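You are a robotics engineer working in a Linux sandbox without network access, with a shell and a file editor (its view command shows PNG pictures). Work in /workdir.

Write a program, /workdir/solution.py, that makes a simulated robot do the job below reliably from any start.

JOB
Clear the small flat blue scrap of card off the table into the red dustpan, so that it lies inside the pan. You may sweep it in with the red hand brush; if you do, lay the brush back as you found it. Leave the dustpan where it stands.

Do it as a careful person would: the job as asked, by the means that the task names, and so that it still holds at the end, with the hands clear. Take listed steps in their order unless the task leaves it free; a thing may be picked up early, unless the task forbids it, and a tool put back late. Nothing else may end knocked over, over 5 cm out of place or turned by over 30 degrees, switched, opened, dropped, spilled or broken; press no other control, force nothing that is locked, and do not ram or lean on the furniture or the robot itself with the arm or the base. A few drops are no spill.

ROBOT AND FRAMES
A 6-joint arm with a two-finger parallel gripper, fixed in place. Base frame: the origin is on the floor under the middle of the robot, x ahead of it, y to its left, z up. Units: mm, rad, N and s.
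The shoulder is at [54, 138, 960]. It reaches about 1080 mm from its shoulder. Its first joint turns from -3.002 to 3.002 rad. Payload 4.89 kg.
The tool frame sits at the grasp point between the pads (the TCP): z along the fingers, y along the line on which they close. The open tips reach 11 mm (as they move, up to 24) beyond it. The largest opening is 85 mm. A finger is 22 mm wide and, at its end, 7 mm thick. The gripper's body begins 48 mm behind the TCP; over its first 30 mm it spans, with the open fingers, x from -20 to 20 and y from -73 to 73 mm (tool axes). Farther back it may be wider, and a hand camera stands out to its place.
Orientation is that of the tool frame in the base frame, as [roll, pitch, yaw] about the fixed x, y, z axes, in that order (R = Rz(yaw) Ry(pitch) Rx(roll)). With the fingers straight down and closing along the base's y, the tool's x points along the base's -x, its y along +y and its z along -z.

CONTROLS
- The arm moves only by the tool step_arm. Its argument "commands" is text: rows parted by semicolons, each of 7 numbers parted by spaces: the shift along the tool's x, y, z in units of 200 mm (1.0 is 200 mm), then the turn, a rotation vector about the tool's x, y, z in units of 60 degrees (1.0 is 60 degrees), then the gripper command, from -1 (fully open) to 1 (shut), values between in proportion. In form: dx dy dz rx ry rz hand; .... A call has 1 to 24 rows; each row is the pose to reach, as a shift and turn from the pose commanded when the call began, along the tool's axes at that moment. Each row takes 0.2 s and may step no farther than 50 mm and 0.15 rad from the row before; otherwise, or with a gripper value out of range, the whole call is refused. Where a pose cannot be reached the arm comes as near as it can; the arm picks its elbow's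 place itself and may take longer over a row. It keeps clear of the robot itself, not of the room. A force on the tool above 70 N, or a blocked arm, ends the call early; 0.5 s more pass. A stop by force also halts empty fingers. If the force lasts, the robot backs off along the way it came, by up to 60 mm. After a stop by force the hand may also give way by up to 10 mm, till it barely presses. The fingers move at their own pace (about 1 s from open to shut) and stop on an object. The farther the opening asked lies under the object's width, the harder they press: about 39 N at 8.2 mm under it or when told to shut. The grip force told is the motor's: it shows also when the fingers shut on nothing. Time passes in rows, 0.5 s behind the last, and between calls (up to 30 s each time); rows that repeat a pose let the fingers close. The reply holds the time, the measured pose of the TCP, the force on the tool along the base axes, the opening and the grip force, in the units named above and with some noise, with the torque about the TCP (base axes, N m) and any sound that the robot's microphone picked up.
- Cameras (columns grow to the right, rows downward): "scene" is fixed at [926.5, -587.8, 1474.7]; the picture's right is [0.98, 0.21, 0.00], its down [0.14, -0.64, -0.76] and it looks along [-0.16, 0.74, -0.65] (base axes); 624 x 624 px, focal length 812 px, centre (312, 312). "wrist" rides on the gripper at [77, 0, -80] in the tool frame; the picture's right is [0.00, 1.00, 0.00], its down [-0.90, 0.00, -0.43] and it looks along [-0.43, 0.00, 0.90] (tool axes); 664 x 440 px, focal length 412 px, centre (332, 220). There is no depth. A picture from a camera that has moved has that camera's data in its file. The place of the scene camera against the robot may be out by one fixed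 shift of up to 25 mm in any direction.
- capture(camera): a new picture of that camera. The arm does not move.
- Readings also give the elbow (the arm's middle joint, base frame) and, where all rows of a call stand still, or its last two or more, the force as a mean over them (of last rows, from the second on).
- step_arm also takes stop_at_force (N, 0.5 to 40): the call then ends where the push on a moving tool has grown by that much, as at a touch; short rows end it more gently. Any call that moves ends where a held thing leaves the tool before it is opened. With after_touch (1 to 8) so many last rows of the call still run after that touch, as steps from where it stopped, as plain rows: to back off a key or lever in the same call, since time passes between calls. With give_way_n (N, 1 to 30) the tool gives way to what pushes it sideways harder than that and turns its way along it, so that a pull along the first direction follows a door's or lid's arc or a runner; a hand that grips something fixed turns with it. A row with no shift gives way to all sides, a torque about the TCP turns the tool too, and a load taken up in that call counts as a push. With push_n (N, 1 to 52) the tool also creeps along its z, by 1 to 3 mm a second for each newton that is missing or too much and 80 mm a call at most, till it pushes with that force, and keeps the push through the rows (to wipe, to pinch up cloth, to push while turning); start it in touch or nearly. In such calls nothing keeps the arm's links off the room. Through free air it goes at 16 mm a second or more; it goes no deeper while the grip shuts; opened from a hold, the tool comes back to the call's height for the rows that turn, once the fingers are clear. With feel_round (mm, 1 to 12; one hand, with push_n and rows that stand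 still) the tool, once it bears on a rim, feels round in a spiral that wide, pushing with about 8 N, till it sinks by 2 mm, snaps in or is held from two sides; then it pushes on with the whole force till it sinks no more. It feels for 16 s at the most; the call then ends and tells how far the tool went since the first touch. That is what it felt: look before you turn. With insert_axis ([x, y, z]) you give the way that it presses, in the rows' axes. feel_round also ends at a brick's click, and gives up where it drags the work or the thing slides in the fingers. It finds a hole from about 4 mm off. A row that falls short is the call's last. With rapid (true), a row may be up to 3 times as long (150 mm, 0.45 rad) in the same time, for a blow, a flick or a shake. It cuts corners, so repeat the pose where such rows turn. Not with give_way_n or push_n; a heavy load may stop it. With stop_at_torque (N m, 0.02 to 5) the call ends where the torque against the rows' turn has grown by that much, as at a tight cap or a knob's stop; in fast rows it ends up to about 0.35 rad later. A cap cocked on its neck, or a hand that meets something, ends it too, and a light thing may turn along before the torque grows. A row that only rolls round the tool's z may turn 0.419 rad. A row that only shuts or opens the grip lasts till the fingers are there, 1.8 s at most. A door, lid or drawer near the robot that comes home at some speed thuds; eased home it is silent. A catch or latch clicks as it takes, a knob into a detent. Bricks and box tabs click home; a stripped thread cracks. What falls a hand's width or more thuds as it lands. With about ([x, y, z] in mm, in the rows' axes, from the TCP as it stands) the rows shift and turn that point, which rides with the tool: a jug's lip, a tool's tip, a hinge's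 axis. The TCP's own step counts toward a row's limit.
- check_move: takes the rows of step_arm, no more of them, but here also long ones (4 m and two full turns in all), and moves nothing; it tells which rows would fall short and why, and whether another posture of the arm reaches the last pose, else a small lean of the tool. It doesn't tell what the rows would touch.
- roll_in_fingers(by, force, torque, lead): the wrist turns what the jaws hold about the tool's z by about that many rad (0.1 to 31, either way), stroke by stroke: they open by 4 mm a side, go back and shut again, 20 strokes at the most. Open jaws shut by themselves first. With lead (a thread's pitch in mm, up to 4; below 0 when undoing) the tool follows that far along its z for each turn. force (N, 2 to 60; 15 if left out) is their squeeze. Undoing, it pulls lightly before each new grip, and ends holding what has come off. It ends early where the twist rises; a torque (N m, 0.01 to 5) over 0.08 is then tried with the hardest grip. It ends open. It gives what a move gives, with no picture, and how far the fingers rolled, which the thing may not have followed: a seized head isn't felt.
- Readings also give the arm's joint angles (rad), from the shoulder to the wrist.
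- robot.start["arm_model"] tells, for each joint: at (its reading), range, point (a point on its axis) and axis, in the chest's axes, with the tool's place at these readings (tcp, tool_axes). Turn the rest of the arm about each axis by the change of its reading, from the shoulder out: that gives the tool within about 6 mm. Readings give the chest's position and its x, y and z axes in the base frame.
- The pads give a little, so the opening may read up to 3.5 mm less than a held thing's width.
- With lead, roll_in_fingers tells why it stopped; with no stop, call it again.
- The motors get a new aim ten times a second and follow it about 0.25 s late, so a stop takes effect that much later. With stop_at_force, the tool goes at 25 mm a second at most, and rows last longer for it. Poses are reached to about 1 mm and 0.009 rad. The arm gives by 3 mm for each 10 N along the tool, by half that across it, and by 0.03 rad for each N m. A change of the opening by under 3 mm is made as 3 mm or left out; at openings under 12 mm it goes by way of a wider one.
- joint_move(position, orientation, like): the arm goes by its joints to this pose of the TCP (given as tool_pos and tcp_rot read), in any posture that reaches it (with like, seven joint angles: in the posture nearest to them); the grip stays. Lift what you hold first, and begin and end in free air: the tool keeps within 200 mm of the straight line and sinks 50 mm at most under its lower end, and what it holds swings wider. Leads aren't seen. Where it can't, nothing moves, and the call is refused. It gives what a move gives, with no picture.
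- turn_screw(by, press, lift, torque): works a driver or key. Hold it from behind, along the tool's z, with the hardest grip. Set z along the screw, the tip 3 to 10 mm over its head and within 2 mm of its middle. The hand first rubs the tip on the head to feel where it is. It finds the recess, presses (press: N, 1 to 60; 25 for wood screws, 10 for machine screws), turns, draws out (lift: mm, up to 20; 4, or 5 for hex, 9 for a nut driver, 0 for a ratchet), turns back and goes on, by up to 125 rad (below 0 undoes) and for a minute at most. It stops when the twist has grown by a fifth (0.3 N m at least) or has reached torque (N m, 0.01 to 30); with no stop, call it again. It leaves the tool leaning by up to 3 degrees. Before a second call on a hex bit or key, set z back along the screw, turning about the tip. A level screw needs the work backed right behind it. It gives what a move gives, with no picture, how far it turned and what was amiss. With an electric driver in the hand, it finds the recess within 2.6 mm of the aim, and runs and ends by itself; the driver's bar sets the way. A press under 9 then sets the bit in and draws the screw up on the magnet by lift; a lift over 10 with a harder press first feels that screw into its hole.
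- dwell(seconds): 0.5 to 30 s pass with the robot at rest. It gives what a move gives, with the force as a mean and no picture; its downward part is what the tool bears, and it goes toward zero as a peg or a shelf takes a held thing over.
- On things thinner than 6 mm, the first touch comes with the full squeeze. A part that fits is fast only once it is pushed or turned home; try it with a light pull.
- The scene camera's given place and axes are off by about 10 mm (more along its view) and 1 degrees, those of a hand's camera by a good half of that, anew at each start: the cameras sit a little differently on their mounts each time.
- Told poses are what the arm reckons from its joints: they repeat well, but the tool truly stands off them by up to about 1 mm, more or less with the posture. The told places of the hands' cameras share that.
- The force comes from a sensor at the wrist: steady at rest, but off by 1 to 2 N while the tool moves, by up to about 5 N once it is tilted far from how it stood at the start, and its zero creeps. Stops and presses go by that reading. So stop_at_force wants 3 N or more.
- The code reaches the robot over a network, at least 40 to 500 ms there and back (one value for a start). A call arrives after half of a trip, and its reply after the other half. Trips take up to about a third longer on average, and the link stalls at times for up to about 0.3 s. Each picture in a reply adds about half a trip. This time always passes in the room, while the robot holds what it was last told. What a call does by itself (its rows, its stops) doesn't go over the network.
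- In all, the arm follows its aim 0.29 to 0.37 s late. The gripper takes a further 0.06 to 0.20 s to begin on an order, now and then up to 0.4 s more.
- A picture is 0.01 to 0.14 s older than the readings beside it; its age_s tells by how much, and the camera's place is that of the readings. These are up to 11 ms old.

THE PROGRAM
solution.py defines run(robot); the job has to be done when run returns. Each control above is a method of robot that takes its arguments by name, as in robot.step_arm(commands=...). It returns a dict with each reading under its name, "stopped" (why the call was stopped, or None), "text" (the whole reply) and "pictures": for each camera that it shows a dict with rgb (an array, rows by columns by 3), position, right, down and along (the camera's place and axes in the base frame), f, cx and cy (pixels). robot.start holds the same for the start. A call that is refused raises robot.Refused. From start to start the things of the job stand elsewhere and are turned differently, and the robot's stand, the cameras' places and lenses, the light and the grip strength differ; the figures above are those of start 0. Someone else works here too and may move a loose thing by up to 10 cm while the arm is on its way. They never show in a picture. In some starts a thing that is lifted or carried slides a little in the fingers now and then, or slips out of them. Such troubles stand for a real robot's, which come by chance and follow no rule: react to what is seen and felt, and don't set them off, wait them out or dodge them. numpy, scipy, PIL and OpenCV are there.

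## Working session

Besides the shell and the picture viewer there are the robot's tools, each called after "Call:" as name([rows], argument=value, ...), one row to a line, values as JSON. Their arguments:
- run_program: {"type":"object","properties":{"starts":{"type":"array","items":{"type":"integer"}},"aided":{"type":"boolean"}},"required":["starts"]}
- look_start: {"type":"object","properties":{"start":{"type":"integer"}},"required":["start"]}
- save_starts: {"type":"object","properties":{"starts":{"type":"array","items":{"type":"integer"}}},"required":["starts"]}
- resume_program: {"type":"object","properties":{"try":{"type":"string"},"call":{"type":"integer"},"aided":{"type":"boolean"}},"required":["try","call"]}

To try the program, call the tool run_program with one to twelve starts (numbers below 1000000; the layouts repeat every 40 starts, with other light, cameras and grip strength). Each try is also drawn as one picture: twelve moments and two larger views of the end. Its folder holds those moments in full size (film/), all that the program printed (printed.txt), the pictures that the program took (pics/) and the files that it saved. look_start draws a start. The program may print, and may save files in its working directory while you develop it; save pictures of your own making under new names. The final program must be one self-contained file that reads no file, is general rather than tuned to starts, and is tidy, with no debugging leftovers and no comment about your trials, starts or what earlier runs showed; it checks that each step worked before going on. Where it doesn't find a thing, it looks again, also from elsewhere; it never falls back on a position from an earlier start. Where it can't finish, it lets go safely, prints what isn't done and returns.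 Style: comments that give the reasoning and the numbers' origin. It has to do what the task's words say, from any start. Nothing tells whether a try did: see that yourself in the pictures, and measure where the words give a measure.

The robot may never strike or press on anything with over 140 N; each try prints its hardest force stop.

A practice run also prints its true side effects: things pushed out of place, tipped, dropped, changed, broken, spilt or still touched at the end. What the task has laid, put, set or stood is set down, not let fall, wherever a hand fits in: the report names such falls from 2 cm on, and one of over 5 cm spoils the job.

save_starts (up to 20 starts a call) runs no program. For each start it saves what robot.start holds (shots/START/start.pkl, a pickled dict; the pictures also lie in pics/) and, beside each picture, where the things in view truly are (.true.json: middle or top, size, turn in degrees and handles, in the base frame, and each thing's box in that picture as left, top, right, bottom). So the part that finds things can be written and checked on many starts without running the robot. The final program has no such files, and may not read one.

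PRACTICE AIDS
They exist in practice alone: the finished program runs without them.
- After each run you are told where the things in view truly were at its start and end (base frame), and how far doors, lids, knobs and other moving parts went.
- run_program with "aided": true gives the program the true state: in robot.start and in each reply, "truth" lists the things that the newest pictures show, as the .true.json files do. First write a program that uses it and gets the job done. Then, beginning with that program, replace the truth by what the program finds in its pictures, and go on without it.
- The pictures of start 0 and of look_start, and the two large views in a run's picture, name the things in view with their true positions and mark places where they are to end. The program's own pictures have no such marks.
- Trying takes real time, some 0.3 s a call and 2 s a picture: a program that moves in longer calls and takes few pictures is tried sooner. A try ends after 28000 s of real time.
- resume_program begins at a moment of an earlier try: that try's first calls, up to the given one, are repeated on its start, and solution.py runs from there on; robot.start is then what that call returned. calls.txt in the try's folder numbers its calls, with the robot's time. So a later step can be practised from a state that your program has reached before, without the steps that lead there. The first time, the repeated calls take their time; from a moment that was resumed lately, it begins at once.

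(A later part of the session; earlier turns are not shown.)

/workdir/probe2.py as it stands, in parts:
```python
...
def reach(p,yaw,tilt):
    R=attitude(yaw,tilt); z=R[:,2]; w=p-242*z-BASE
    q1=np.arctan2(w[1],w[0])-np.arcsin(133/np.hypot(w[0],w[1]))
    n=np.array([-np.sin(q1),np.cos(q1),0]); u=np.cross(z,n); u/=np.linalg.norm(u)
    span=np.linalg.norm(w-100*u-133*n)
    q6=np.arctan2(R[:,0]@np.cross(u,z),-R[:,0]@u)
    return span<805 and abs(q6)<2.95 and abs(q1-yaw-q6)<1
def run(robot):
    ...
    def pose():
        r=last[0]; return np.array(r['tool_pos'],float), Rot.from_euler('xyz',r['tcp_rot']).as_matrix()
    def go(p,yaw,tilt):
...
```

View /tmp/a.png

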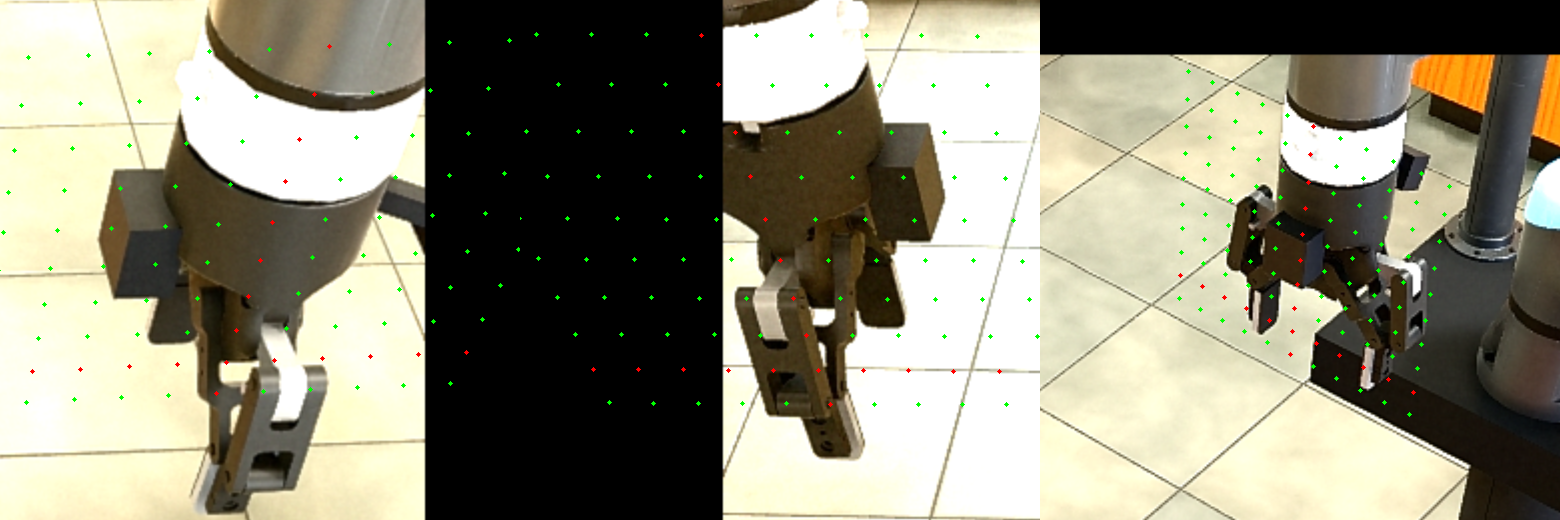

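```bash
cd /workdir; cat > solution.py <<'EOF'
"""Clear the blue scrap of card into the red dustpan.

The scrap is a stiff 4 mm slab, so the fingers lift it with a light pinch and set it down on
the pan's floor. That works whichever way the pan faces, and brush and pan stay untouched.

Units are mm, rad and N. A pose of the hand is [x, y, z, yaw, tilt]: the TCP's place, a turn
about the vertical (0: camera on the robot's side) and a lean about the closing line (positive:
fingers pointing away from the camera's side). So both fingertips are always level.
"""
from itertools import product

import cv2
import numpy as np
from scipy import ndimage
from scipy.optimize import least_squares, minimize
from scipy.spatial.transform import Rotation

UP = np.array([0.0, 0.0, 1.0])

# ---- The robot, from its description and its arm model ----
ARM_BASE = np.array([60.0, 0.0, 960.0])  # on the first joint's axis, at shoulder height
WRIST_LINKS = (242.0, 100.0, 133.0)      # from the TCP back along the last three joints' axes
MAX_SPAN = 803.0                         # upper arm and forearm are 817: keep the elbow bent
MAX_ROLL = 2.95                          # the last joint ends at 3.054
CAMERA = np.array([77.0, 0.0, -80.0])    # the wrist camera in the tool frame
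CAMERA_DOWN = -0.444                     # the tilt at which it looks straight down
FULL_OPEN = 85.0
# Per open finger, the rounded corners that show highest and innermost in the wrist picture.
TIP_CORNERS = np.array([[11.5, -45, 8], [-10, -43.2, 9], [11.5, 45, 8], [-10, 43.2, 9]])

# ---- The things' shapes, as measured ----
SCRAP_SIZE = np.array([35.0, 22.0, 4.0])
# The pan's frame: origin on the table under the middle of its floor, x toward the lip.
# Each part is the hull of its corners (x, +-y, z).
PAN_TRAY = [(-75, 122, 0), (-82, 122, 50), (-32, 122, 50), (122, 122, 3)]
PAN_HANDLE = [(-82, 11, 35), (-82, 11, 48), (-208, 9, 46), (-208, 9, 58)]
PAN_LIP = [(90, 120, 3), (133, 120, 0)]
PAN_FLOOR = 4.0                          # its height over the table
PAN_INSIDE = np.array([66.0, 96.0])      # a scrap with its middle in here is wholly on the floor

# ---- Margins ----
GAP = 14.0      # opening beyond the scrap: 7 a side, against an aim good to about 2
SQUEEZE = 2.0   # about 20 N, the lightest firm hold that these jaws have
ROOM = 12.0     # kept round the moving hand: twice the error of the obstacle map
TOUCH = 3.5     # just above the force sensor's noise in motion
ATTEMPTS = 6


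class Setback(Exception):
    """A step did not work; the job goes on from a new look at the table."""


# ------------------------------------------------------------------ geometry

def turn(yaw):
    c, s = np.cos(yaw), np.sin(yaw)
    return np.array([[c, -s, 0], [s, c, 0], [0, 0, 1.0]])


def axes(pose):
    """The tool's axes, as columns, at a pose."""
    c, s = np.cos(pose[4]), np.sin(pose[4])
    return turn(pose[3]) @ np.array([[-c, 0, s], [0, 1, 0], [-s, 0, -c]])


def shifted(pose, by):
    return np.r_[pose[:3] + by, pose[3:]]


def backed(pose, distance):
    """The pose that lies so far back along the fingers."""
    return shifted(pose, -distance * axes(pose)[:, 2])


def wrapped(angle, period):
    return (angle + period / 2) % period - period / 2


def posture(pose):
    """The first joint, the last joint and the span from shoulder to wrist at a pose."""
    x, _, z = axes(pose).T
    wrist = pose[:3] - WRIST_LINKS[0] * z - ARM_BASE
    first = np.arctan2(wrist[1], wrist[0]) - np.arcsin(WRIST_LINKS[2] / np.hypot(*wrist[:2]))
    side = turn(first)[:, 1]
    out = np.cross(z, side)
    out /= np.linalg.norm(out)
    # The last joint is counted on through half a turn, so that no path crosses its stop.
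    roll = np.arctan2(x @ np.cross(out, z), -x @ out)
    roll = first - pose[3] + wrapped(roll - first + pose[3], 2 * np.pi)
    return first, roll, np.linalg.norm(wrist - WRIST_LINKS[1] * out - WRIST_LINKS[2] * side)


def reachable(pose):
    _, roll, span = posture(pose)
    return span < MAX_SPAN and abs(roll) < MAX_ROLL


def pulled_in(pose):
    """The pose, drawn level toward the robot as far as the arm's reach demands."""
    inward = (ARM_BASE - pose[:3]) * [1, 1, 0]
    while posture(pose)[2] >= MAX_SPAN:
        pose = shifted(pose, 5 * inward / np.linalg.norm(inward))
    return pose


def tip_length(opening):
    """How far the tips reach beyond the TCP. They swing on 57 mm links: 11 open, 24 shut."""
    return np.sqrt(57.15 ** 2 - (opening / 2 - 5.4) ** 2) - 32.9


def pinch_point(tilt, opening):
    """The place between the fingertips (tool frame) where a flat thing's middle belongs.

    A leaning 22 mm finger bears on a 4 mm edge only near its lower corner.
    """
    along = 8 * np.tanh(tilt / 0.2)
    sag = (11 - abs(along)) * abs(np.tan(tilt))  # that corner meets the table first
    return np.array([along, 0, tip_length(opening) + sag])


def hand_points(opening):
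    """Points over the hand in the tool frame: fingers, body, camera and plug housing."""
    half = opening / 2
    levels = [-130, -80, -50, -18, 0, tip_length(opening)]
    half_x = [42, 38, 20, 18, 11, 11]
    half_y = [42, 70, 70, half + 32, half + 14, half + 7]
    points = [(a * np.interp(z, levels, half_x), b * np.interp(z, levels, half_y), z)
              for z in np.linspace(levels[0], levels[-1], 13)
              for a in (-1, 0, 1) for b in np.linspace(-1, 1, 7)]
    points += product((60, 85, 110), (-22, 0, 22), (-115, -90, -68))
    points += product((-64, -45), (-18, 0, 18), (-105, -80, -56))
    return np.array(points, float)


def placed(points, thing):
    """Points of a thing [x, y, z of its foot, yaw] in the base frame."""
    return np.asarray(points, float) @ turn(thing[3]).T + thing[:3]


def mirrored(corners):
    return [(x, side * y, z) for x, y, z in corners for side in (-1, 1)]


# ------------------------------------------------------------------ pictures

class View:
    """A picture, its camera and its colour masks. `mount` corrects the camera's told pose."""

    def __init__(self, picture, mount=np.zeros(6)):
        self.told_place = np.array(picture["position"], float)
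        self.told_axes = np.array([picture[k] for k in ("right", "down", "along")], float).T
        self.focal = picture["f"]
        self.centre = np.array([picture["cx"], picture["cy"]]) - 0.5  # in pixel indices
        self.correct(mount)

        rgb = cv2.GaussianBlur(np.asarray(picture["rgb"], np.float32), (0, 0), 0.7)
        hue, saturation, value = cv2.split(cv2.cvtColor(rgb, cv2.COLOR_RGB2HSV))
        self.chroma = saturation * value
        # Hue and ratios to the picture's own bright level hold up under any exposure.
        bright = np.percentile(value, 85)
        self.red = ((hue < 14) | (hue > 335)) & (saturation > 0.3) & (value > 0.25 * bright)
        self.blue = rgb[..., 2] - rgb[..., 0] > 0.25 * rgb[..., 2] + 5
        self.dark = (value < 0.4 * bright) & ~self.red
        self.wood = (hue > 25) & (hue < 65) & (saturation > 0.25) & ~self.dark
        self.grey = (saturation <= 0.25) & ~self.blue
        # Bristles have the wood's hue, but they are streaked where the wood is smooth.
        mean = cv2.blur(value, (7, 7))
        self.streaked = cv2.blur(value * value, (7, 7)) - mean * mean > (0.1 * mean) ** 2

    def correct(self, mount):
        self.place = self.told_place + self.told_axes @ mount[:3]
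        self.axes = self.told_axes @ Rotation.from_rotvec(mount[3:]).as_matrix()

    def project(self, points):
        """Pixels (column, row); points behind the camera fall far outside the picture."""
        q = (points - self.place) @ self.axes
        return self.focal * q[..., :2] / np.maximum(q[..., 2:], 1.0) + self.centre

    def ray(self, pixel):
        return self.axes @ np.r_[(np.asarray(pixel) - self.centre) / self.focal, 1]

    def at_height(self, pixel, z):
        ray = self.ray(pixel)
        return self.place + ray * (z - self.place[2]) / ray[2]

    def sample(self, mask, points):
        """The mask's value at each point's pixel; False outside the picture."""
        u, v = np.moveaxis(np.round(self.project(points)).astype(int) + 1, -1, 0)
        framed = np.pad(mask, 1)
        return framed[v.clip(0, len(framed) - 1), u.clip(0, framed.shape[1] - 1)]

    def draw(self, canvas, points, value):
        corners = np.round(self.project(points).clip(-2000, 2000) * 16).astype(np.int32)
        cv2.fillConvexPoly(canvas, cv2.convexHull(corners), value, cv2.LINE_8, 4)


def opened(mask, size):
    return cv2.morphologyEx(mask.astype(np.uint8), cv2.MORPH_OPEN, np.ones((size, size))) > 0


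def grown(mask, size):
    return cv2.dilate(mask.astype(np.uint8), np.ones((size, size))) > 0


def calibrate(views, tool_place, tool_axes):
    """The wrist camera's mounting error and the mask of the open fingers.

    The camera sits up to 15 mm off its told place, more than the pinch can take. The fingers
    are the pixels that stay colourless while the table passes behind them; matching their
    tips to the tool's true shape removes the error where it counts. The tool's pose is that
    of the last view. Returns None if the tips don't show as they should.
    """
    chroma = np.max([view.chroma for view in views], axis=0)
    height, width = chroma.shape
    _, labels = cv2.connectedComponents(
        opened(chroma < 0.5 * np.median(chroma[height // 2:]), 5).astype(np.uint8))
    seen, fingers = [], np.zeros(chroma.shape, bool)
    for left, foot in ((True, labels[-1, :width // 2]), (False, labels[-1, width // 2:])):
        if not foot.any():
            return None
        finger = labels == np.bincount(foot[foot > 0]).argmax()
        rows, columns = np.nonzero(finger)
        tip = columns[rows < rows.min() + 60]  # 60 px span the finger's end
        seen += [rows.min() - 0.5, tip.max() + 0.5 if left else tip.min() - 0.5]
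        fingers |= finger
    corners = TIP_CORNERS @ tool_axes.T + tool_place
    spread = np.array([4, 4, 8, 0.008, 0.008, 0.008])  # the mount's usual error

    def misfit(scaled):
        views[-1].correct(scaled * spread)
        return np.r_[views[-1].project(corners)[range(4), [1, 0, 1, 0]] - seen, scaled]

    fit = least_squares(misfit, np.zeros(6))
    return (fit.x * spread, grown(fingers, 7)) if np.abs(fit.fun).max() < 4.5 else None


# ------------------------------------------------------------------ the scrap

SCRAP_CORNERS = np.array(list(product((-0.49, 0.49), (-0.485, 0.485), (0, 1)))) * SCRAP_SIZE
DIRECTIONS = np.array([[np.cos(a), np.sin(a)] for a in np.arange(16) * np.pi / 8])
BLUR_LOSS = 1.4  # px that a blurred edge loses to the blue threshold


def fit_scrap(sightings, guess, height_spread):
    """The scrap's [x, y, z, yaw] from (view, outline) pairs, and the misfit in px.

    An outline is a blob's extent in 16 directions. The height is held to the guess's within
    `height_spread`; beyond that, it follows from the scrap's size and from parallax.
    """
    def misfit(scrap):
        corners = placed(SCRAP_CORNERS, scrap)
        errors = [(view.project(corners) @ DIRECTIONS.T).max(0) - outline - BLUR_LOSS
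                  for view, outline in sightings]
        return np.r_[np.concatenate(errors), (scrap[2] - guess[2]) / height_spread]

    fit = least_squares(misfit, guess, x_scale=[1, 1, 3, 0.05])
    return fit.x, np.sqrt(np.mean(fit.fun ** 2))


def find_scrap(view, height=None, height_spread=1000.0):
    """The blue blob that best matches the scrap lying flat: (scrap, sighting) or None."""
    count, labels, stats, centres = cv2.connectedComponentsWithStats(
        opened(view.blue, 3).astype(np.uint8))
    best, least = None, 0.035  # the outline may be off by this share of the blob's size
    for k in range(1, count):
        left, top, width, tall, area = stats[k]
        cut_off = (min(left, top) == 0 or top + tall == len(labels)
                   or left + width == labels.shape[1])
        ray = view.ray(centres[k])
        if area < 100 or cut_off or ray[2] > -0.3:
            continue
        pixels = np.argwhere(labels == k)[:, ::-1].astype(np.int32)
        if area < 0.9 * cv2.contourArea(cv2.convexHull(pixels)):  # hollow, like a mug
            continue
        depth = view.focal * np.sqrt(-ray[2] * SCRAP_SIZE[0] * SCRAP_SIZE[1] / area)
        middle = view.place + depth * ray if height is None else view.at_height(centres[k], height)
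        sighting = (view, (pixels @ DIRECTIONS.T).max(0))
        for yaw in np.arange(3) * np.pi / 3:
            scrap, misfit = fit_scrap([sighting], np.r_[middle, yaw], height_spread)
            misfit = (misfit - 0.25) / np.sqrt(area)  # a quarter pixel is mere grain
            # A table top lies well below the hand and within the arm's working range.
            on_table = 500 < scrap[2] < 1000 and np.hypot(*(scrap - np.r_[ARM_BASE, 0])[:2]) < 1150
            if misfit < least and on_table:
                best, least = (scrap, sighting), misfit
    return best


def refine_scrap(scrap, sighting, earlier):
    """Add those earlier sightings that show the scrap at the same place; they fix its height."""
    agreeing = [other for other in earlier if fit_scrap([sighting, other], scrap, 15)[1] < 1.5]
    return fit_scrap([sighting] + agreeing, scrap, 15)[0]


# ------------------------------------------------------------------ the pan

def draw_pan(view, pan):
    """The pan as this view would show it: 1 where red, 2 on the black lip."""
    canvas = np.zeros(view.red.shape, np.uint8)
    for part, value in ((PAN_TRAY, 1), (PAN_LIP, 2), (PAN_HANDLE, 1)):
        view.draw(canvas, placed(mirrored(part), pan), value)
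    return canvas


def find_pan(views, fingers, table):
    """The pan's [x, y, z, yaw] whose outline best covers the red and the black, or None."""
    votes = [[np.where(fingers, 0, 2 * mask - 1).astype(np.float32)
              for mask in (view.red, view.dark)] for view in views]

    def cover(guess):
        """Per part, the pixels that agree less those that don't, and all its pixels."""
        total = np.zeros((2, 2))
        for view, vote in zip(views, votes):
            canvas = draw_pan(view, np.r_[guess[:2], table, guess[2]])
            for k in (0, 1):
                inside = vote[k][canvas == k + 1]
                total[k] += inside.sum(), np.count_nonzero(inside)
        return total

    # The point deepest in the red is on the pan's floor: the brush is only 36 mm wide.
    depths = [ndimage.distance_transform_edt(np.pad(view.red, 1))[1:-1, 1:-1] for view in views]
    k = int(np.argmax([depth.max() for depth in depths]))
    pixel = np.unravel_index(depths[k].argmax(), depths[k].shape)[::-1]
    middle = views[k].at_height(pixel, table)[:2]
    guesses = sorted((np.r_[middle, yaw] for yaw in np.arange(16) * np.pi / 8),
                     key=lambda guess: -cover(guess)[:, 0].sum())
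    for guess in guesses[:4]:
        simplex = guess + np.vstack([np.zeros(3), np.diag([20, 20, 0.2])])
        fit = minimize(lambda g: -cover(g)[:, 0].sum(), guess, method="Nelder-Mead",
                       options=dict(initial_simplex=simplex, xatol=0.3, fatol=30)).x
        agree, area = cover(fit).T
        if area.min() > 1000 and np.all(agree > [0.88, 0.6] * area):
            return np.r_[fit[:2], table, fit[2]]
    return None


def in_pan(scrap, pan):
    return bool(np.all(np.abs((scrap[:3] - pan[:3]) @ turn(pan[3]))[:2] < PAN_INSIDE))


def pan_heights(points, pan):
    """The height of the pan's walls and handle at these places; -1 beside the pan."""
    x, y, _ = np.moveaxis((points - pan[:3]) @ turn(pan[3]), -1, 0)
    y = np.abs(y)
    tray = (x > -85) & (x < 135) & (y < 125)
    wall = tray & ((y > 117) | (x < -70))  # the comb on the back wall counts as wall
    heights = np.where(wall, np.interp(x, [-32, 122], [51, 4]), np.where(tray, 0, -1))
    return np.where((x <= -70) & (x > -212) & (y < 13), np.interp(x, [-210, -80], [64, 54]), heights)


# ------------------------------------------------------------------ free space and planning

class Obstacles:
    """The distance to whatever stands on the table round the scrap and the pan.

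    A cell is free if any view shows bare table or floor behind it. What remains is taken to
    reach down to the table. The pan, being hollow, comes from its model.
    """

    CELL = 5.0
    HEIGHT = 130.0  # above this the hand is over brush (78), mug (92) and the like

    def __init__(self, views, fingers, scrap, pan):
        low = np.minimum(scrap[:2], pan[:2]) - 220
        high = np.maximum(scrap[:2], pan[:2]) + 220
        self.origin = np.r_[low, pan[2]]
        shape = (np.r_[high - low, self.HEIGHT] / self.CELL).astype(int) + 1
        cells = self.origin + self.CELL * np.moveaxis(np.indices(shape), 0, -1)
        free, covered = np.zeros(shape, bool), np.zeros(shape, bool)
        for view in views:
            own = np.zeros(view.red.shape, np.uint8)
            view.draw(own, placed(SCRAP_CORNERS * [1.4, 1.6, 1], scrap), 1)
            thing = ~(view.wood | view.grey) | opened(view.streaked, 13)
            thing = opened(thing, 3) & (own == 0)
            free |= view.sample(~grown(thing, 5) & ~fingers, cells)
            covered |= view.sample(thing & ~fingers & ~grown(draw_pan(view, pan), 15), cells)
        levels = np.arange(shape[2]) * self.CELL
        heights = ((covered & ~free) * levels).max(axis=2)
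        heights[heights < 15] = 0  # shadows and the lip
        of_pan = pan_heights(cells[:, :, 0], pan)
        self.heights = np.where(of_pan >= 0, of_pan, ndimage.grey_opening(heights, size=2))
        solid = levels < self.heights[..., None]
        self.distance = ndimage.distance_transform_edt(~solid) * self.CELL - self.CELL

    def room(self, poses, points):
        """Per pose, the least distance from these points of the hand to any obstacle."""
        places = np.array([points @ axes(pose).T + pose[:3] for pose in poses])
        index = np.moveaxis((places - self.origin) / self.CELL, -1, 0)
        distance = ndimage.map_coordinates(self.distance, index, order=1, mode="nearest")
        return (distance + np.maximum(places[..., 2] - self.origin[2] - self.HEIGHT, 0)).min(axis=1)


def pinch_pose(scrap, yaw, tilt, opening):
    """The pose with the fingertips on the table on either side of the scrap."""
    pose = np.r_[scrap[:3], yaw, tilt]
    return shifted(pose, -axes(pose) @ pinch_point(tilt, opening))


def pinches(scrap, obstacles):
    """The pinches that the arm reaches, best first: (pose, width held, room round the hand).

    Upright and across the narrow side is best. The hand leans only where the arm would
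    fall short or a neighbour is in the way.
    """
    found = []
    for quarter, tilt in product(range(-3, 4), np.radians(np.arange(-24, 25, 6))):
        width = SCRAP_SIZE[0 if quarter % 2 else 1]
        yaw = wrapped(scrap[3], np.pi) + quarter * np.pi / 2
        pose = pinch_pose(scrap, yaw, tilt, width + GAP)
        way_in = [backed(pose, distance) for distance in (0, 25, 50, 90)]
        if all(map(reachable, way_in)):
            room = obstacles.room(way_in, hand_points(width + GAP)).min()
            merit = min(room, 2 * ROOM) - 18 * abs(tilt) - 0.4 * width - 0.7 * abs(yaw)
            found.append((merit, pose, width, room))
    return [entry[1:] for entry in sorted(found, key=lambda entry: -entry[0]) if entry[3] > 2]


def plan_carry(pinch, width, pan, obstacles):
    """Poses from above the pinch to above the pan's floor, or None.

    The scrap stays level, and as low as the things below allow, so that it can't fall far.
    """
    points = hand_points(width)
    held = pinch_point(pinch[4], width)
    lifts = np.arange(17, 130, 6)  # the lowest clears the lip by ROOM
    needed = min(ROOM, obstacles.room([pinch], points)[0] - 1)
    best, least = None, np.inf
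    for aside, swing in product((0, -35, 35, -60, 60), (0, -0.4, 0.4, -0.8, 0.8, -1.4, 1.4)):
        end = np.r_[placed([10, aside, 0], pan), pinch[3] + swing, pinch[4]]
        end = shifted(end, -axes(end) @ held)
        end[2] = pinch[2]
        if not reachable(backed(end, 70)) or obstacles.room([end], points)[0] < 1.5 * ROOM:
            continue
        count = int(max(np.linalg.norm((end - pinch)[:2]) / 12, abs(swing) / 0.06)) + 2
        path = np.linspace(pinch, end, count)
        # Right beside the pinch there may be less room than the rest of the way must have.
        wanted = np.minimum(ROOM, needed + np.arange(count))
        clear = np.array([obstacles.room([shifted(pose, lift * UP) for pose in path], points)
                          >= wanted for lift in lifts])
        heights = ndimage.maximum_filter1d(lifts[clear.argmax(axis=0)], 3)
        path[:, 2] += heights
        cost = np.sum(heights - lifts[0]) + 1.5 * abs(aside) + 40 * abs(swing)
        if cost < least and clear.any(axis=0).all() and all(map(reachable, path)):
            best, least = path, cost
    return best


# ------------------------------------------------------------------ the arm

class Arm:
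    """Moves to absolute poses and keeps the newest readings."""

    def __init__(self, robot):
        self.robot = robot
        self.reading = robot.start
        self.opening = FULL_OPEN

    def measured(self):
        return (np.array(self.reading["tool_pos"], float),
                Rotation.from_euler("xyz", self.reading["tcp_rot"]).as_matrix())

    def pose(self):
        place, tool = self.measured()
        joints = self.reading["joint angles"]
        rough = joints[0] - joints[-1]  # tells which way round the hand has been turned
        yaw = rough + wrapped(np.arctan2(-tool[0, 1], tool[1, 1]) - rough, 2 * np.pi)
        return np.r_[place, yaw, np.arctan2(-tool[2, 0], -tool[2, 2])]

    def holding(self):
        """The jaws stop at the opening asked, so they press only on something between them."""
        return self.reading["grasp_force"] > 3

    def _step(self, rows, **options):
        grip = 1 - 2 * self.opening / FULL_OPEN
        text = ";".join(" ".join(f"{value:.5f}" for value in (*row, grip)) for row in rows)
        self.reading = self.robot.step_arm(commands=text, **options)
        return self.reading["stopped"]

    def grip(self, opening):
        self.opening = opening
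        self._step([np.zeros(6)])

    def follow(self, path, stride=30.0, **options):
        """Go through these poses in straight lines. Returns why it stopped early, or None."""
        steps = []
        for start, end in zip([self.pose(), *path], path):
            count = max(np.linalg.norm((end - start)[:3]) / stride,
                        np.linalg.norm((end - start)[3:]) / 0.12)  # a row may turn 0.15
            steps += list(np.linspace(start, end, int(count) + 2)[1:])
        for first in range(0, len(steps), 24):
            place, tool = self.measured()
            rows = [np.r_[(step[:3] - place) @ tool / 200,
                          Rotation.from_matrix(tool.T @ axes(step)).as_rotvec() / (np.pi / 3)]
                    for step in steps[first:first + 24]]
            stopped = self._step(rows, **options)
            if stopped:
                return stopped
        return None

    def move(self, *path, **options):
        stopped = self.follow(path, **options)
        if stopped or np.linalg.norm((self.pose() - path[-1])[:3]) > 6:
            raise Setback(f"a move did not arrive ({stopped})")

    def touch_down(self, depth):
        """Sink by at most `depth`, in short rows for a gentle stop. True if it touched."""
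        target = shifted(self.pose(), -depth * UP)
        return bool(self.follow([target], stride=1.5, stop_at_force=TOUCH))

    def swing(self, pose):
        """Go by the joints, high over the table: on a straight line, a turn of the leaning
        hand would pass out of reach."""
        like = list(self.robot.start["joint angles"])
        like[0], like[-1], _ = map(float, posture(pose))
        self.reading = self.robot.joint_move(
            position=pose[:3].tolist(), like=like,
            orientation=Rotation.from_matrix(axes(pose)).as_euler("xyz").tolist())
        if np.linalg.norm((self.pose() - pose)[:3]) > 10:
            raise Setback(f"the arm did not arrive ({self.reading['stopped']})")


# ------------------------------------------------------------------ the job

class Job:
    def __init__(self, robot):
        self.robot = robot
        self.arm = Arm(robot)
        self.mount = np.zeros(6)
        self.fingers = None    # their mask in the wrist picture, once it is calibrated
        self.scene = None      # the scene picture from the time of the last survey
        self.low = False       # whether the hand is down among the things

    def look(self, camera="wrist"):
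        picture = self.robot.capture(camera=camera)["pictures"][camera]
        return View(picture, self.mount) if camera == "wrist" else View(picture)

    def look_out(self, bearing):
        """A wide view of the table: hand upright, as far out as it gets at this height."""
        self.arm.swing(np.r_[ARM_BASE + turn(bearing) @ [740, 0, 220], bearing, 0])
        return self.look()

    def look_down(self, spot):
        """A view from 340 mm straight above a spot, which shows the room round it."""
        def view_pose(yaw):
            pose = np.r_[spot[:3] + 340 * UP, yaw, CAMERA_DOWN]
            pose = shifted(pose, -axes(pose) @ CAMERA)
            near = pulled_in(pose)
            return np.linalg.norm(near - pose) + 10 * abs(yaw - self.arm.pose()[3]), near

        options = [view_pose(yaw) for yaw in np.radians(np.arange(-180, 181, 15))]
        self.arm.swing(min((o for o in options if reachable(o[1])), key=lambda o: o[0])[1])
        return self.look()

    def search(self):
        """Look along the table, ever more widely, till scrap and pan have both been seen."""
        views = []
        side = np.sign(self.arm.pose()[1]) or 1
        for bearings in ((15, 0, -15), (-35, 35), (55, -55)):
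            views += [self.look_out(side * np.radians(bearing)) for bearing in bearings]
            if self.fingers is None:
                calibration = calibrate(views, *self.arm.measured())
                if calibration is None:
                    continue
                self.mount, self.fingers = calibration
                for view in views:
                    view.correct(self.mount)
            found = [match for match in map(find_scrap, views) if match]
            if not found:
                found = self.search_hidden(views)
            if found:
                sightings = [sighting for _, sighting in found]
                scrap = refine_scrap(found[-1][0], sightings[-1], sightings[:-1])
                if find_pan(views, self.fingers, scrap[2]) is not None:
                    return views, scrap, sightings
        raise Setback("the scrap and the dustpan were not both found")

    def search_hidden(self, views):
        """Brush and pan may hide the scrap from the robot's side: look down from above, first
        where the scene camera shows it, then along the far end of the arm's reach."""
        hint = find_scrap(self.look("scene"))
        spots = [hint[0]] if hint else []
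        spots += [ARM_BASE + turn(bearing) @ [880, 0, -100] for bearing in (0.4, 0, -0.4)]
        for spot in spots:
            views.append(self.look_down(spot))
            match = find_scrap(views[-1])
            if match:
                return [match]
        return []

    def survey(self):
        """Where scrap and pan are now, and the views that show it."""
        self.scene = self.look("scene")
        views, rough, sightings = self.search()
        views.append(self.look_down(rough))
        match = find_scrap(views[-1], rough[2], 15)
        if match is None or np.linalg.norm((match[0] - rough)[:2]) > 30:
            raise Setback("the scrap is no longer where it was seen")
        scrap = refine_scrap(*match, sightings)
        pan = find_pan(views, self.fingers, scrap[2])
        if pan is None:
            raise Setback("the dustpan is no longer where it was seen")
        return views, scrap, pan

    def check_unmoved(self):
        """Someone may shift the pan or the brush. The fixed camera then shows red where wood
        was, or the reverse; the arm passing in front is neither colour."""
        now = self.look("scene")
        changed = (now.red & self.scene.wood) | (now.wood & self.scene.red)
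        if opened(changed, 7).sum() > 250:  # a shift of 1 cm makes several times that
            raise Setback("the dustpan or the brush has been moved")

    def aim(self, scrap, pinch, width, height_spread):
        """Find the scrap again from here; returns it and the pinch that fits it."""
        match = find_scrap(self.look(), scrap[2], height_spread)
        if match is None:
            raise Setback("the scrap is not in front of the fingers")
        seen = match[0]
        twist = wrapped(seen[3] - scrap[3], np.pi)
        if np.linalg.norm((seen - scrap)[:2]) > 12 or abs(twist) > 0.2:
            raise Setback("the scrap has been moved")
        return seen, pinch_pose(seen, pinch[3] + twist, pinch[4], width + GAP)

    def pick(self, scrap, pinch, width):
        """Pinch the scrap; returns the pose at which the fingertips clear the table."""
        arm, opening = self.arm, width + GAP
        # A joint move may sink by 50 mm, so it ends well above everything.
        arm.swing(pulled_in(backed(pinch, 200)))
        arm.grip(opening)
        self.low = True
        arm.move(backed(pinch, 90))
        scrap, pinch = self.aim(scrap, pinch, width, 3)
        self.check_unmoved()
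        arm.move(backed(pinch, 35), stride=15)
        scrap, pinch = self.aim(scrap, pinch, width, 2)

        # The edge to be gripped is 4 mm high, so the table's height is felt, not estimated.
        arm.move(shifted(pinch, 12 * UP), stride=8, stop_at_force=2 * TOUCH)
        for _ in range(3):
            if not arm.touch_down(22):
                raise Setback("the fingers did not meet the table")
            scrap[2] += arm.pose()[2] - pinch[2]
            scrap, pinch = self.aim(scrap, pinch, width, 0.7)
            along, across, _ = (pinch - arm.pose())[:3] @ turn(pinch[3])
            if abs(along) < 4 and abs(across) < 3 and abs(pinch[3] - arm.pose()[3]) < 0.08:
                break
            arm.move(shifted(arm.pose(), 8 * UP), shifted(pinch, 8 * UP), stride=5)
        else:
            raise Setback("the fingers did not come down beside the scrap")

        # The tips reach farther as they shut: rise by that much and a little more.
        arm.move(shifted(arm.pose(), (tip_length(width) - tip_length(opening) + 0.7) * UP))
        arm.grip(width - SQUEEZE)
        if not arm.holding() or abs(arm.reading["grip_width"] - width) > 3:
            raise Setback("the pinch missed")
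        return arm.pose()

    def carry(self, path, pan):
        """Lift and follow the path, with a look at the pan before the hand gets to it."""
        near_pan = np.linalg.norm(path[:, :2] - pan[:2], axis=1) < 210
        entry = max(int(near_pan.argmax()), 1)
        for leg, stride in ((path[:1], 6), (path[1:entry], 15), (path[entry:], 15)):
            if len(leg):
                self.arm.move(*leg, stride=stride)
                if not self.arm.holding():
                    raise Setback("the scrap slipped out")
                self.check_unmoved()

    def set_down(self):
        """Lower the scrap till it bears, then open just enough to free it."""
        arm = self.arm
        if not any(arm.touch_down(33) or not arm.holding() for _ in range(4)):
            raise Setback("nothing was felt under the scrap")
        arm.move(shifted(arm.pose(), 0.5 * UP))
        arm.grip(arm.opening + GAP)

    def withdraw(self):
        """Set down what is held, back out along the fingers and open them above everything."""
        arm = self.arm
        if not self.low:
            return
        if arm.holding():
            self.set_down()
        start = shifted(arm.pose(), 8 * UP)  # first up and off the scrap
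        arm.follow([start, *(pulled_in(backed(start, distance)) for distance in (60, 130, 200))])
        self.low = False
        arm.grip(FULL_OPEN)

    def scrap_lies_in(self, pan):
        """Judge scrap and pan in one new picture from above."""
        view = self.look_down(pan)
        pan = find_pan([view], self.fingers, pan[2])
        if pan is None:
            return False
        match = find_scrap(view, pan[2] + PAN_FLOOR, 10)
        return match is not None and in_pan(match[0], pan)

    def attempt(self):
        views, scrap, pan = self.survey()
        if in_pan(scrap, pan):
            return
        obstacles = Obstacles(views, self.fingers, scrap, pan)
        for pinch, width, _ in pinches(scrap, obstacles):
            if plan_carry(pinch, width, pan, obstacles) is not None:
                break
        else:
            raise Setback("there is no room for the hand to take the scrap to the pan")
        pinch = self.pick(scrap, pinch, width)
        path = plan_carry(pinch, width, pan, obstacles)
        if path is None:
            raise Setback("there is no clear way to the pan")
        self.carry(path, pan)
        self.withdraw()
        if not self.scrap_lies_in(pan):
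            raise Setback("the scrap was not seen inside the pan")


def run(robot):
    job = Job(robot)
    for _ in range(ATTEMPTS):
        try:
            job.withdraw()
            job.attempt()
            print("Done: the scrap lies inside the dustpan.")
            return
        except (Setback, robot.Refused) as reason:
            print(f"Setback: {reason}.")
    try:
        job.withdraw()
    except (Setback, robot.Refused) as reason:
        print(f"The hand could not be drawn back: {reason}.")
    print("Not done: the scrap could not be put into the dustpan.")
EOF
cat > offline.py <<'EOF'
import pickle,time,sys,cv2,numpy as np
from solution import *
np.set_printoptions(precision=1,suppress=True,linewidth=200)
ims=[]
for i in [1,4,5,7,8,9,11,13,14,18,22,27]:
    d=pickle.load(open(f'data/{i}.pkl','rb')); V=d['views']; t0=time.time()
    tc=[x for x in d['truth'] if 'mat' in x['name']][0]; tp=[x for x in d['truth'] if 'top' in x][0]
    views=[View(v['pic']) for v in V]
    mount,fing=calibrate(views[:3],np.array(V[2]['tool_pos']),Rotation.from_euler('xyz',V[2]['tcp_rot']).as_matrix())
    for v in views: v.correct(mount)
    found=[m for m in map(find_scrap,views[:3]) if m]; sg=[s for _,s in found]
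    rough=refine_scrap(found[-1][0],sg[-1],sg[:-1]); m=find_scrap(views[3],rough[2],15); scrap=refine_scrap(*m,sg)
    T=np.array(tc['centre'])-[0,0,2]
    pan=find_pan(views[:4],fing,scrap[2]); pan1=find_pan(views[4:],fing,scrap[2]); t1=time.time()
    pe=lambda p: None if p is None else np.r_[p[:2]-tp['top'][:2],np.degrees(wrapped(p[3]-np.radians(tp['yaw']),2*np.pi))]
    ob=Obstacles(views[:4],fing,scrap,pan); P=pinches(scrap,ob); t2=time.time()
    for k,(pinch,w,room) in enumerate(P):
        path=plan_carry(pinch,w,pan,ob)
        if path is not None: break
    print(i,len(found),rough[:3]-T,scrap[:3]-T,'%.1f'%np.degrees(wrapped(scrap[3]-np.radians(tc['yaw']),np.pi)),'pan',pe(pan),pe(pan1),'|',k,len(P),np.degrees(pinch[3:]),w,'room %.0f'%room,'sw %.1f'%(path[-1,3]-path[0,3]),'max lift',(path[:,2]-pinch[2]).max().round(),((path[:,2]-pinch[2])>45).sum(),'t %.1f %.1f %.1f'%(t1-t0,t2-t1,time.time()-t2))
    im=cv2.applyColorMap((ob.heights*1.9).astype(np.uint8),cv2.COLORMAP_JET); im=cv2.resize(im,None,fx=2.5,fy=2.5,interpolation=cv2.INTER_NEAREST)
    px=lambda p:(int((p[1]-ob.origin[1])/2),int((p[0]-ob.origin[0])/2))
    for q in hand_points(w+GAP)@axes(pinch).T+pinch[:3]:
        if q[2]<scrap[2]+85: cv2.circle(im,px(q),0,(200,200,200),-1)
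    for p in path: cv2.circle(im,px(p),1,(255,255,255) if p[2]-pinch[2]<45 else (255,0,255),-1)
    cv2.putText(im,str(i),(3,15),0,.5,(255,255,255)); c=np.zeros((290,500,3),np.uint8); c[:im.shape[0],:im.shape[1]]=im[:290,:500]; ims.append(c)
cv2.imwrite('/tmp/a.png',np.vstack([np.hstack(ims[k:k+3]) for k in range(0,12,3)]))
EOF
python3 offline.py
```

```text
Traceback (most recent call last):
  File "/workdir/offline.py", line 20, in <module>
    print(i,len(found),rough[:3]-T,scrap[:3]-T,'%.1f'%np.degrees(wrapped(scrap[3]-np.radians(tc['yaw']),np.pi)),'pan',pe(pan),pe(pan1),'|',k,len(P),np.degrees(pinch[3:]),w,'room %.0f'%room,'sw %.1f'%(path[-1,3]-path[0,3]),'max lift',(path[:,2]-pinch[2]).max().round(),((path[:,2]-pinch[2])>45).sum(),'t %.1f %.1f %.1f'%(t1-t0,t2-t1,time.time()-t2))
                                                                                                                                           ^
NameError: name 'k' is not defined
```

View /tmp/a.png

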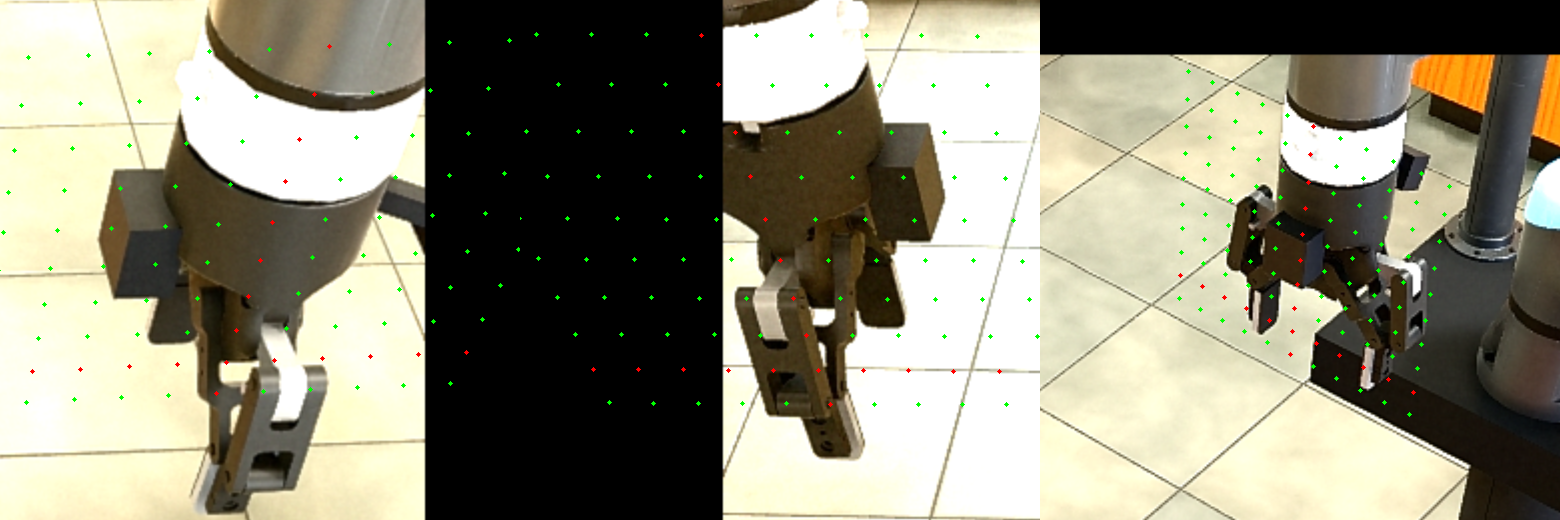

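```bash
cd /workdir; python3 - <<'EOF'
s=open('offline.py').read()
s=s.replace("    for k,(pinch,w,room) in enumerate(P):","    path=None;k=-1;pinch=pinch_pose(scrap,0,0,36);w=22;room=0\n    for k,(pinch,w,room) in enumerate(P):")
s=s.replace("    print(i,len(found)","    if path is None: path=pinch[None]\n    print(i,len(found)")
open('offline.py','w').write(s)
EOF
python3 offline.py
```

```text
1 2 [ 1.1 -1.4 -3.2] [ 0.7 -0.9 -3.5] -0.1 pan [ 0.4 -4.1 -0.2] [ 1.2  0.7 -0.3] | -1 0 [0. 0.] 22 room 0 sw 0.0 max lift 0.0 0 t 0.3 0.2 0.0Traceback (most recent call last):
  File "/workdir/offline.py", line 12, in <module>
    rough=refine_scrap(found[-1][0],sg[-1],sg[:-1]); m=find_scrap(views[3],rough[2],15); scrap=refine_scrap(*m,sg)
                                                                                               ~~~~~~~~~~~~^^^^^^^
TypeError: Value after * must be an iterable, not NoneType
```

View /tmp/a.png

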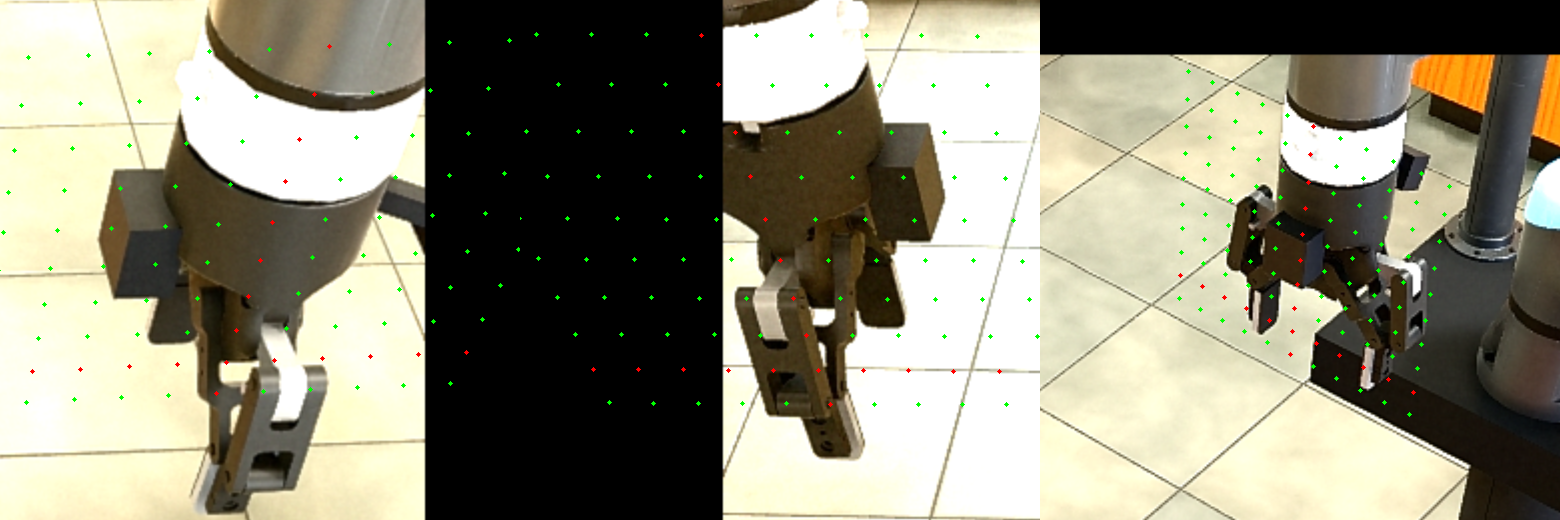

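```bash
cd /workdir; cat > dbg.py <<'EOF'
import pickle,cv2,numpy as np
from solution import *
np.set_printoptions(precision=1,suppress=True,linewidth=200)
ims=[]
for i in (1,4):
    d=pickle.load(open(f'data/{i}.pkl','rb')); V=d['views']
    views=[View(v['pic']) for v in V]
    mount,fing=calibrate(views[:3],np.array(V[2]['tool_pos']),Rotation.from_euler('xyz',V[2]['tcp_rot']).as_matrix())
    for j,v in enumerate(views[:4]):
        v.correct(mount); m=find_scrap(v); print(i,j,m and m[0],m and fit_scrap([m[1]],m[0],1000)[1])
        if j>=2:
            im=V[j]['pic']['rgb'].copy()//2
            im[opened(v.streaked,13)]=(0,255,0); im[~(v.wood|v.grey)]=(255,0,255); im[v.blue]=(0,0,255); im[fing]//=3
            ims.append(im)
cv2.imwrite('/tmp/b.png',np.vstack([np.hstack(ims[:2]),np.hstack(ims[2:])])[...,::-1])
EOF
python3 dbg.py
```

```text
1 0 None None
1 1 [853.3 302.8 847.4   0.2] 0.3634414857404861
1 2 [852.5 297.5 849.5   0.2] 0.25222855683087153
1 3 [849.1 296.7 863.1   0.2] 0.9642905458141428
4 0 None None
4 1 [805.3 213.3 850.2  -0.4] 0.6176306968824274
4 2 None None
4 3 None None
```

View /tmp/b.png

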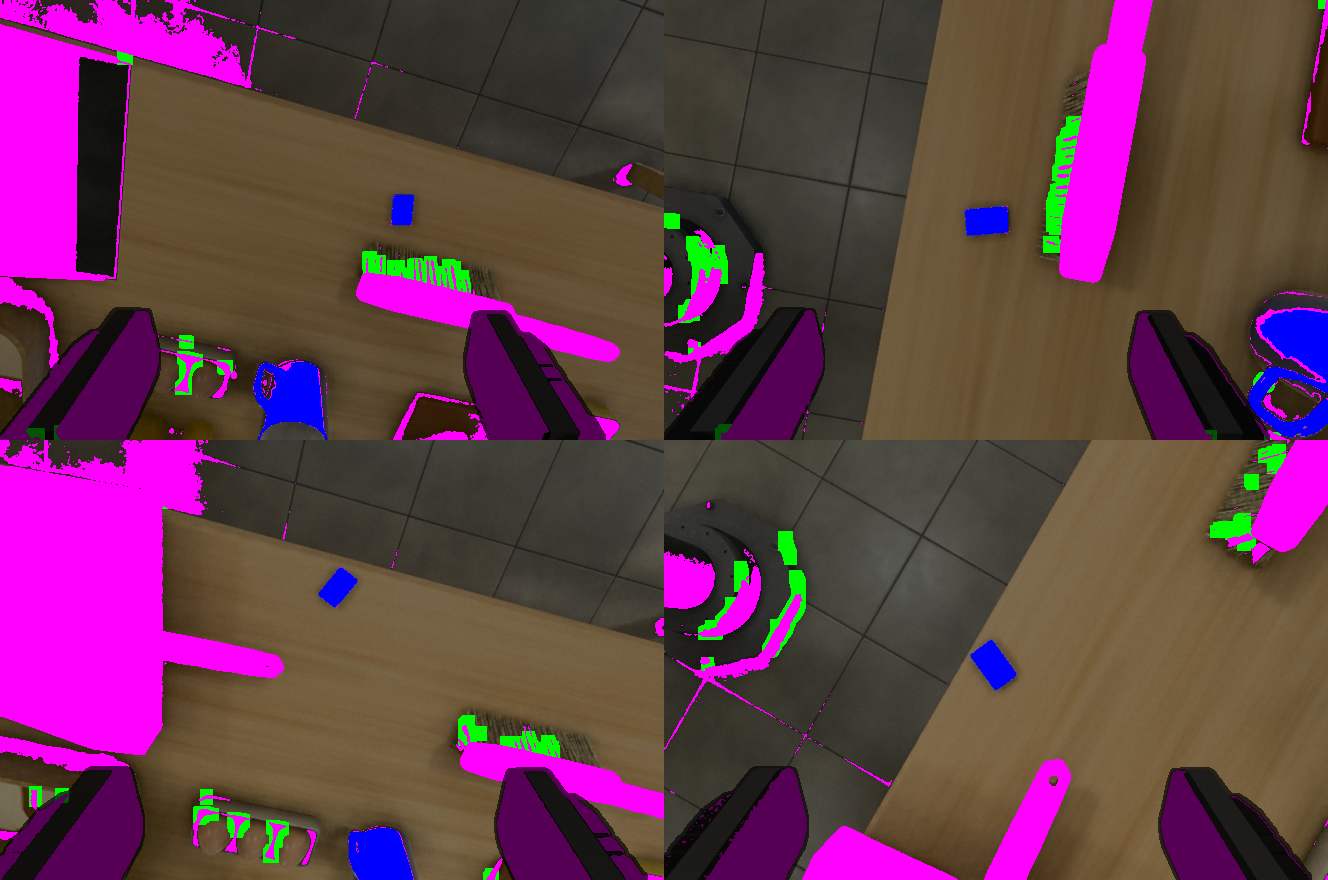

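```bash
cd /workdir; cat > dbg.py <<'EOF'
import pickle,cv2,numpy as np
from solution import *
np.set_printoptions(precision=2,suppress=True,linewidth=200)
for i in (4,1):
    d=pickle.load(open(f'data/{i}.pkl','rb')); V=d['views']
    views=[View(v['pic']) for v in V]
    mount,fing=calibrate(views[:3],np.array(V[2]['tool_pos']),Rotation.from_euler('xyz',V[2]['tcp_rot']).as_matrix())
    for v in views: v.correct(mount)
    tc=[x for x in d['truth'] if 'mat' in x['name']][0]; T=np.r_[np.array(tc['centre'])-[0,0,2],np.radians(tc['yaw'])]
    v=views[3]; n,lab=cv2.connectedComponents(opened(v.blue,3).astype(np.uint8)); u=v.project(T[:3]).astype(int); px=np.argwhere(lab==lab[u[1],u[0]])[:,::-1]
    o=(px@DIRECTIONS.T).max(0); s,e=fit_scrap([(v,o)],T,1000); print(s,e,(v.project(placed(SCRAP_CORNERS,s))@DIRECTIONS.T).max(0)-o-BLUR_LOSS)
pan=find_pan(views[:4],fing,860); ob=Obstacles(views[:4],fing,T,pan)
c=((T[:2]-ob.origin[:2])/5).astype(int); print(ob.heights[c[0]-24:c[0]+24:3,c[1]-20:c[1]+24:3].astype(int))
p=pinch_pose(T,0.26,0.2,36); print(p,posture(p),ob.room([p],hand_points(36)))
EOF
python3 dbg.py
```

```text
[802.66 207.37 858.91  -0.42] 0.5028511395613139 [ 0.51  0.06 -0.6  -0.54  0.84  0.35 -0.41 -0.49  0.5   0.06 -0.6  -0.54  0.84  0.35 -0.41 -0.49]
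[849.08 296.65 860.7   -2.88] 0.2322578173566578 [-0.11  0.12  0.12 -0.11  0.05  0.2   0.11 -0.21 -0.49  0.08  0.43 -0.05 -0.15  0.16  0.23 -0.48]
[[  0   0   0   0   0   0   0   0   0   0   0   0   0 125 115]
 [  0   0   0   0   0   0   0   0   0   0   0   0   0   0 110]
 [  0   0   0   0   0   0   0   0   0   0   0   0   0   0   0]
 [  0   0   0   0   0   0   0   0   0   0   0   0   0   0   0]
 [  0   0   0   0   0   0   0   0   0   0   0   0   0   0   0]
 [  0   0   0   0   0   0   0   0   0   0   0   0   0   0   0]
 [  0   0   0   0   0   0   0   0   0   0   0   0   0   0   0]
 [  0   0   0   0   0   0   0   0   0   0   0   0   0   0   0]
 [  0   0   0   0   0   0   0   0   0   0   0   0   0   0   0]
 [  0   0   0   0   0   0   0   0   0   0   0   0   0   0   0]
 [  0   0   0   0   0   0   0   0 130 130 130   0   0   0   0]
 [  0   0   0   0   0   0 120 120 120 120 130 130 130 130   0]
 [  0   0   0   0   0  95  95 100 100 100 100 130 130 130 130]
 [  0   0   0   0   0  75  75  80  75  75  80  80 105 105 100]
 [  0   0   0   0   0  45  50  50  50  55  55  55  55  55  55]
 [  0   0   0   0   0   0   0   0   0   0   0   0   0   0   0]]
[850.19 297.32 884.57   0.26   0.2 ] (np.float64(0.19811661414739667), np.float64(-0.06065289188742384), np.float64(701.7561392937893)) [-5.]
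```

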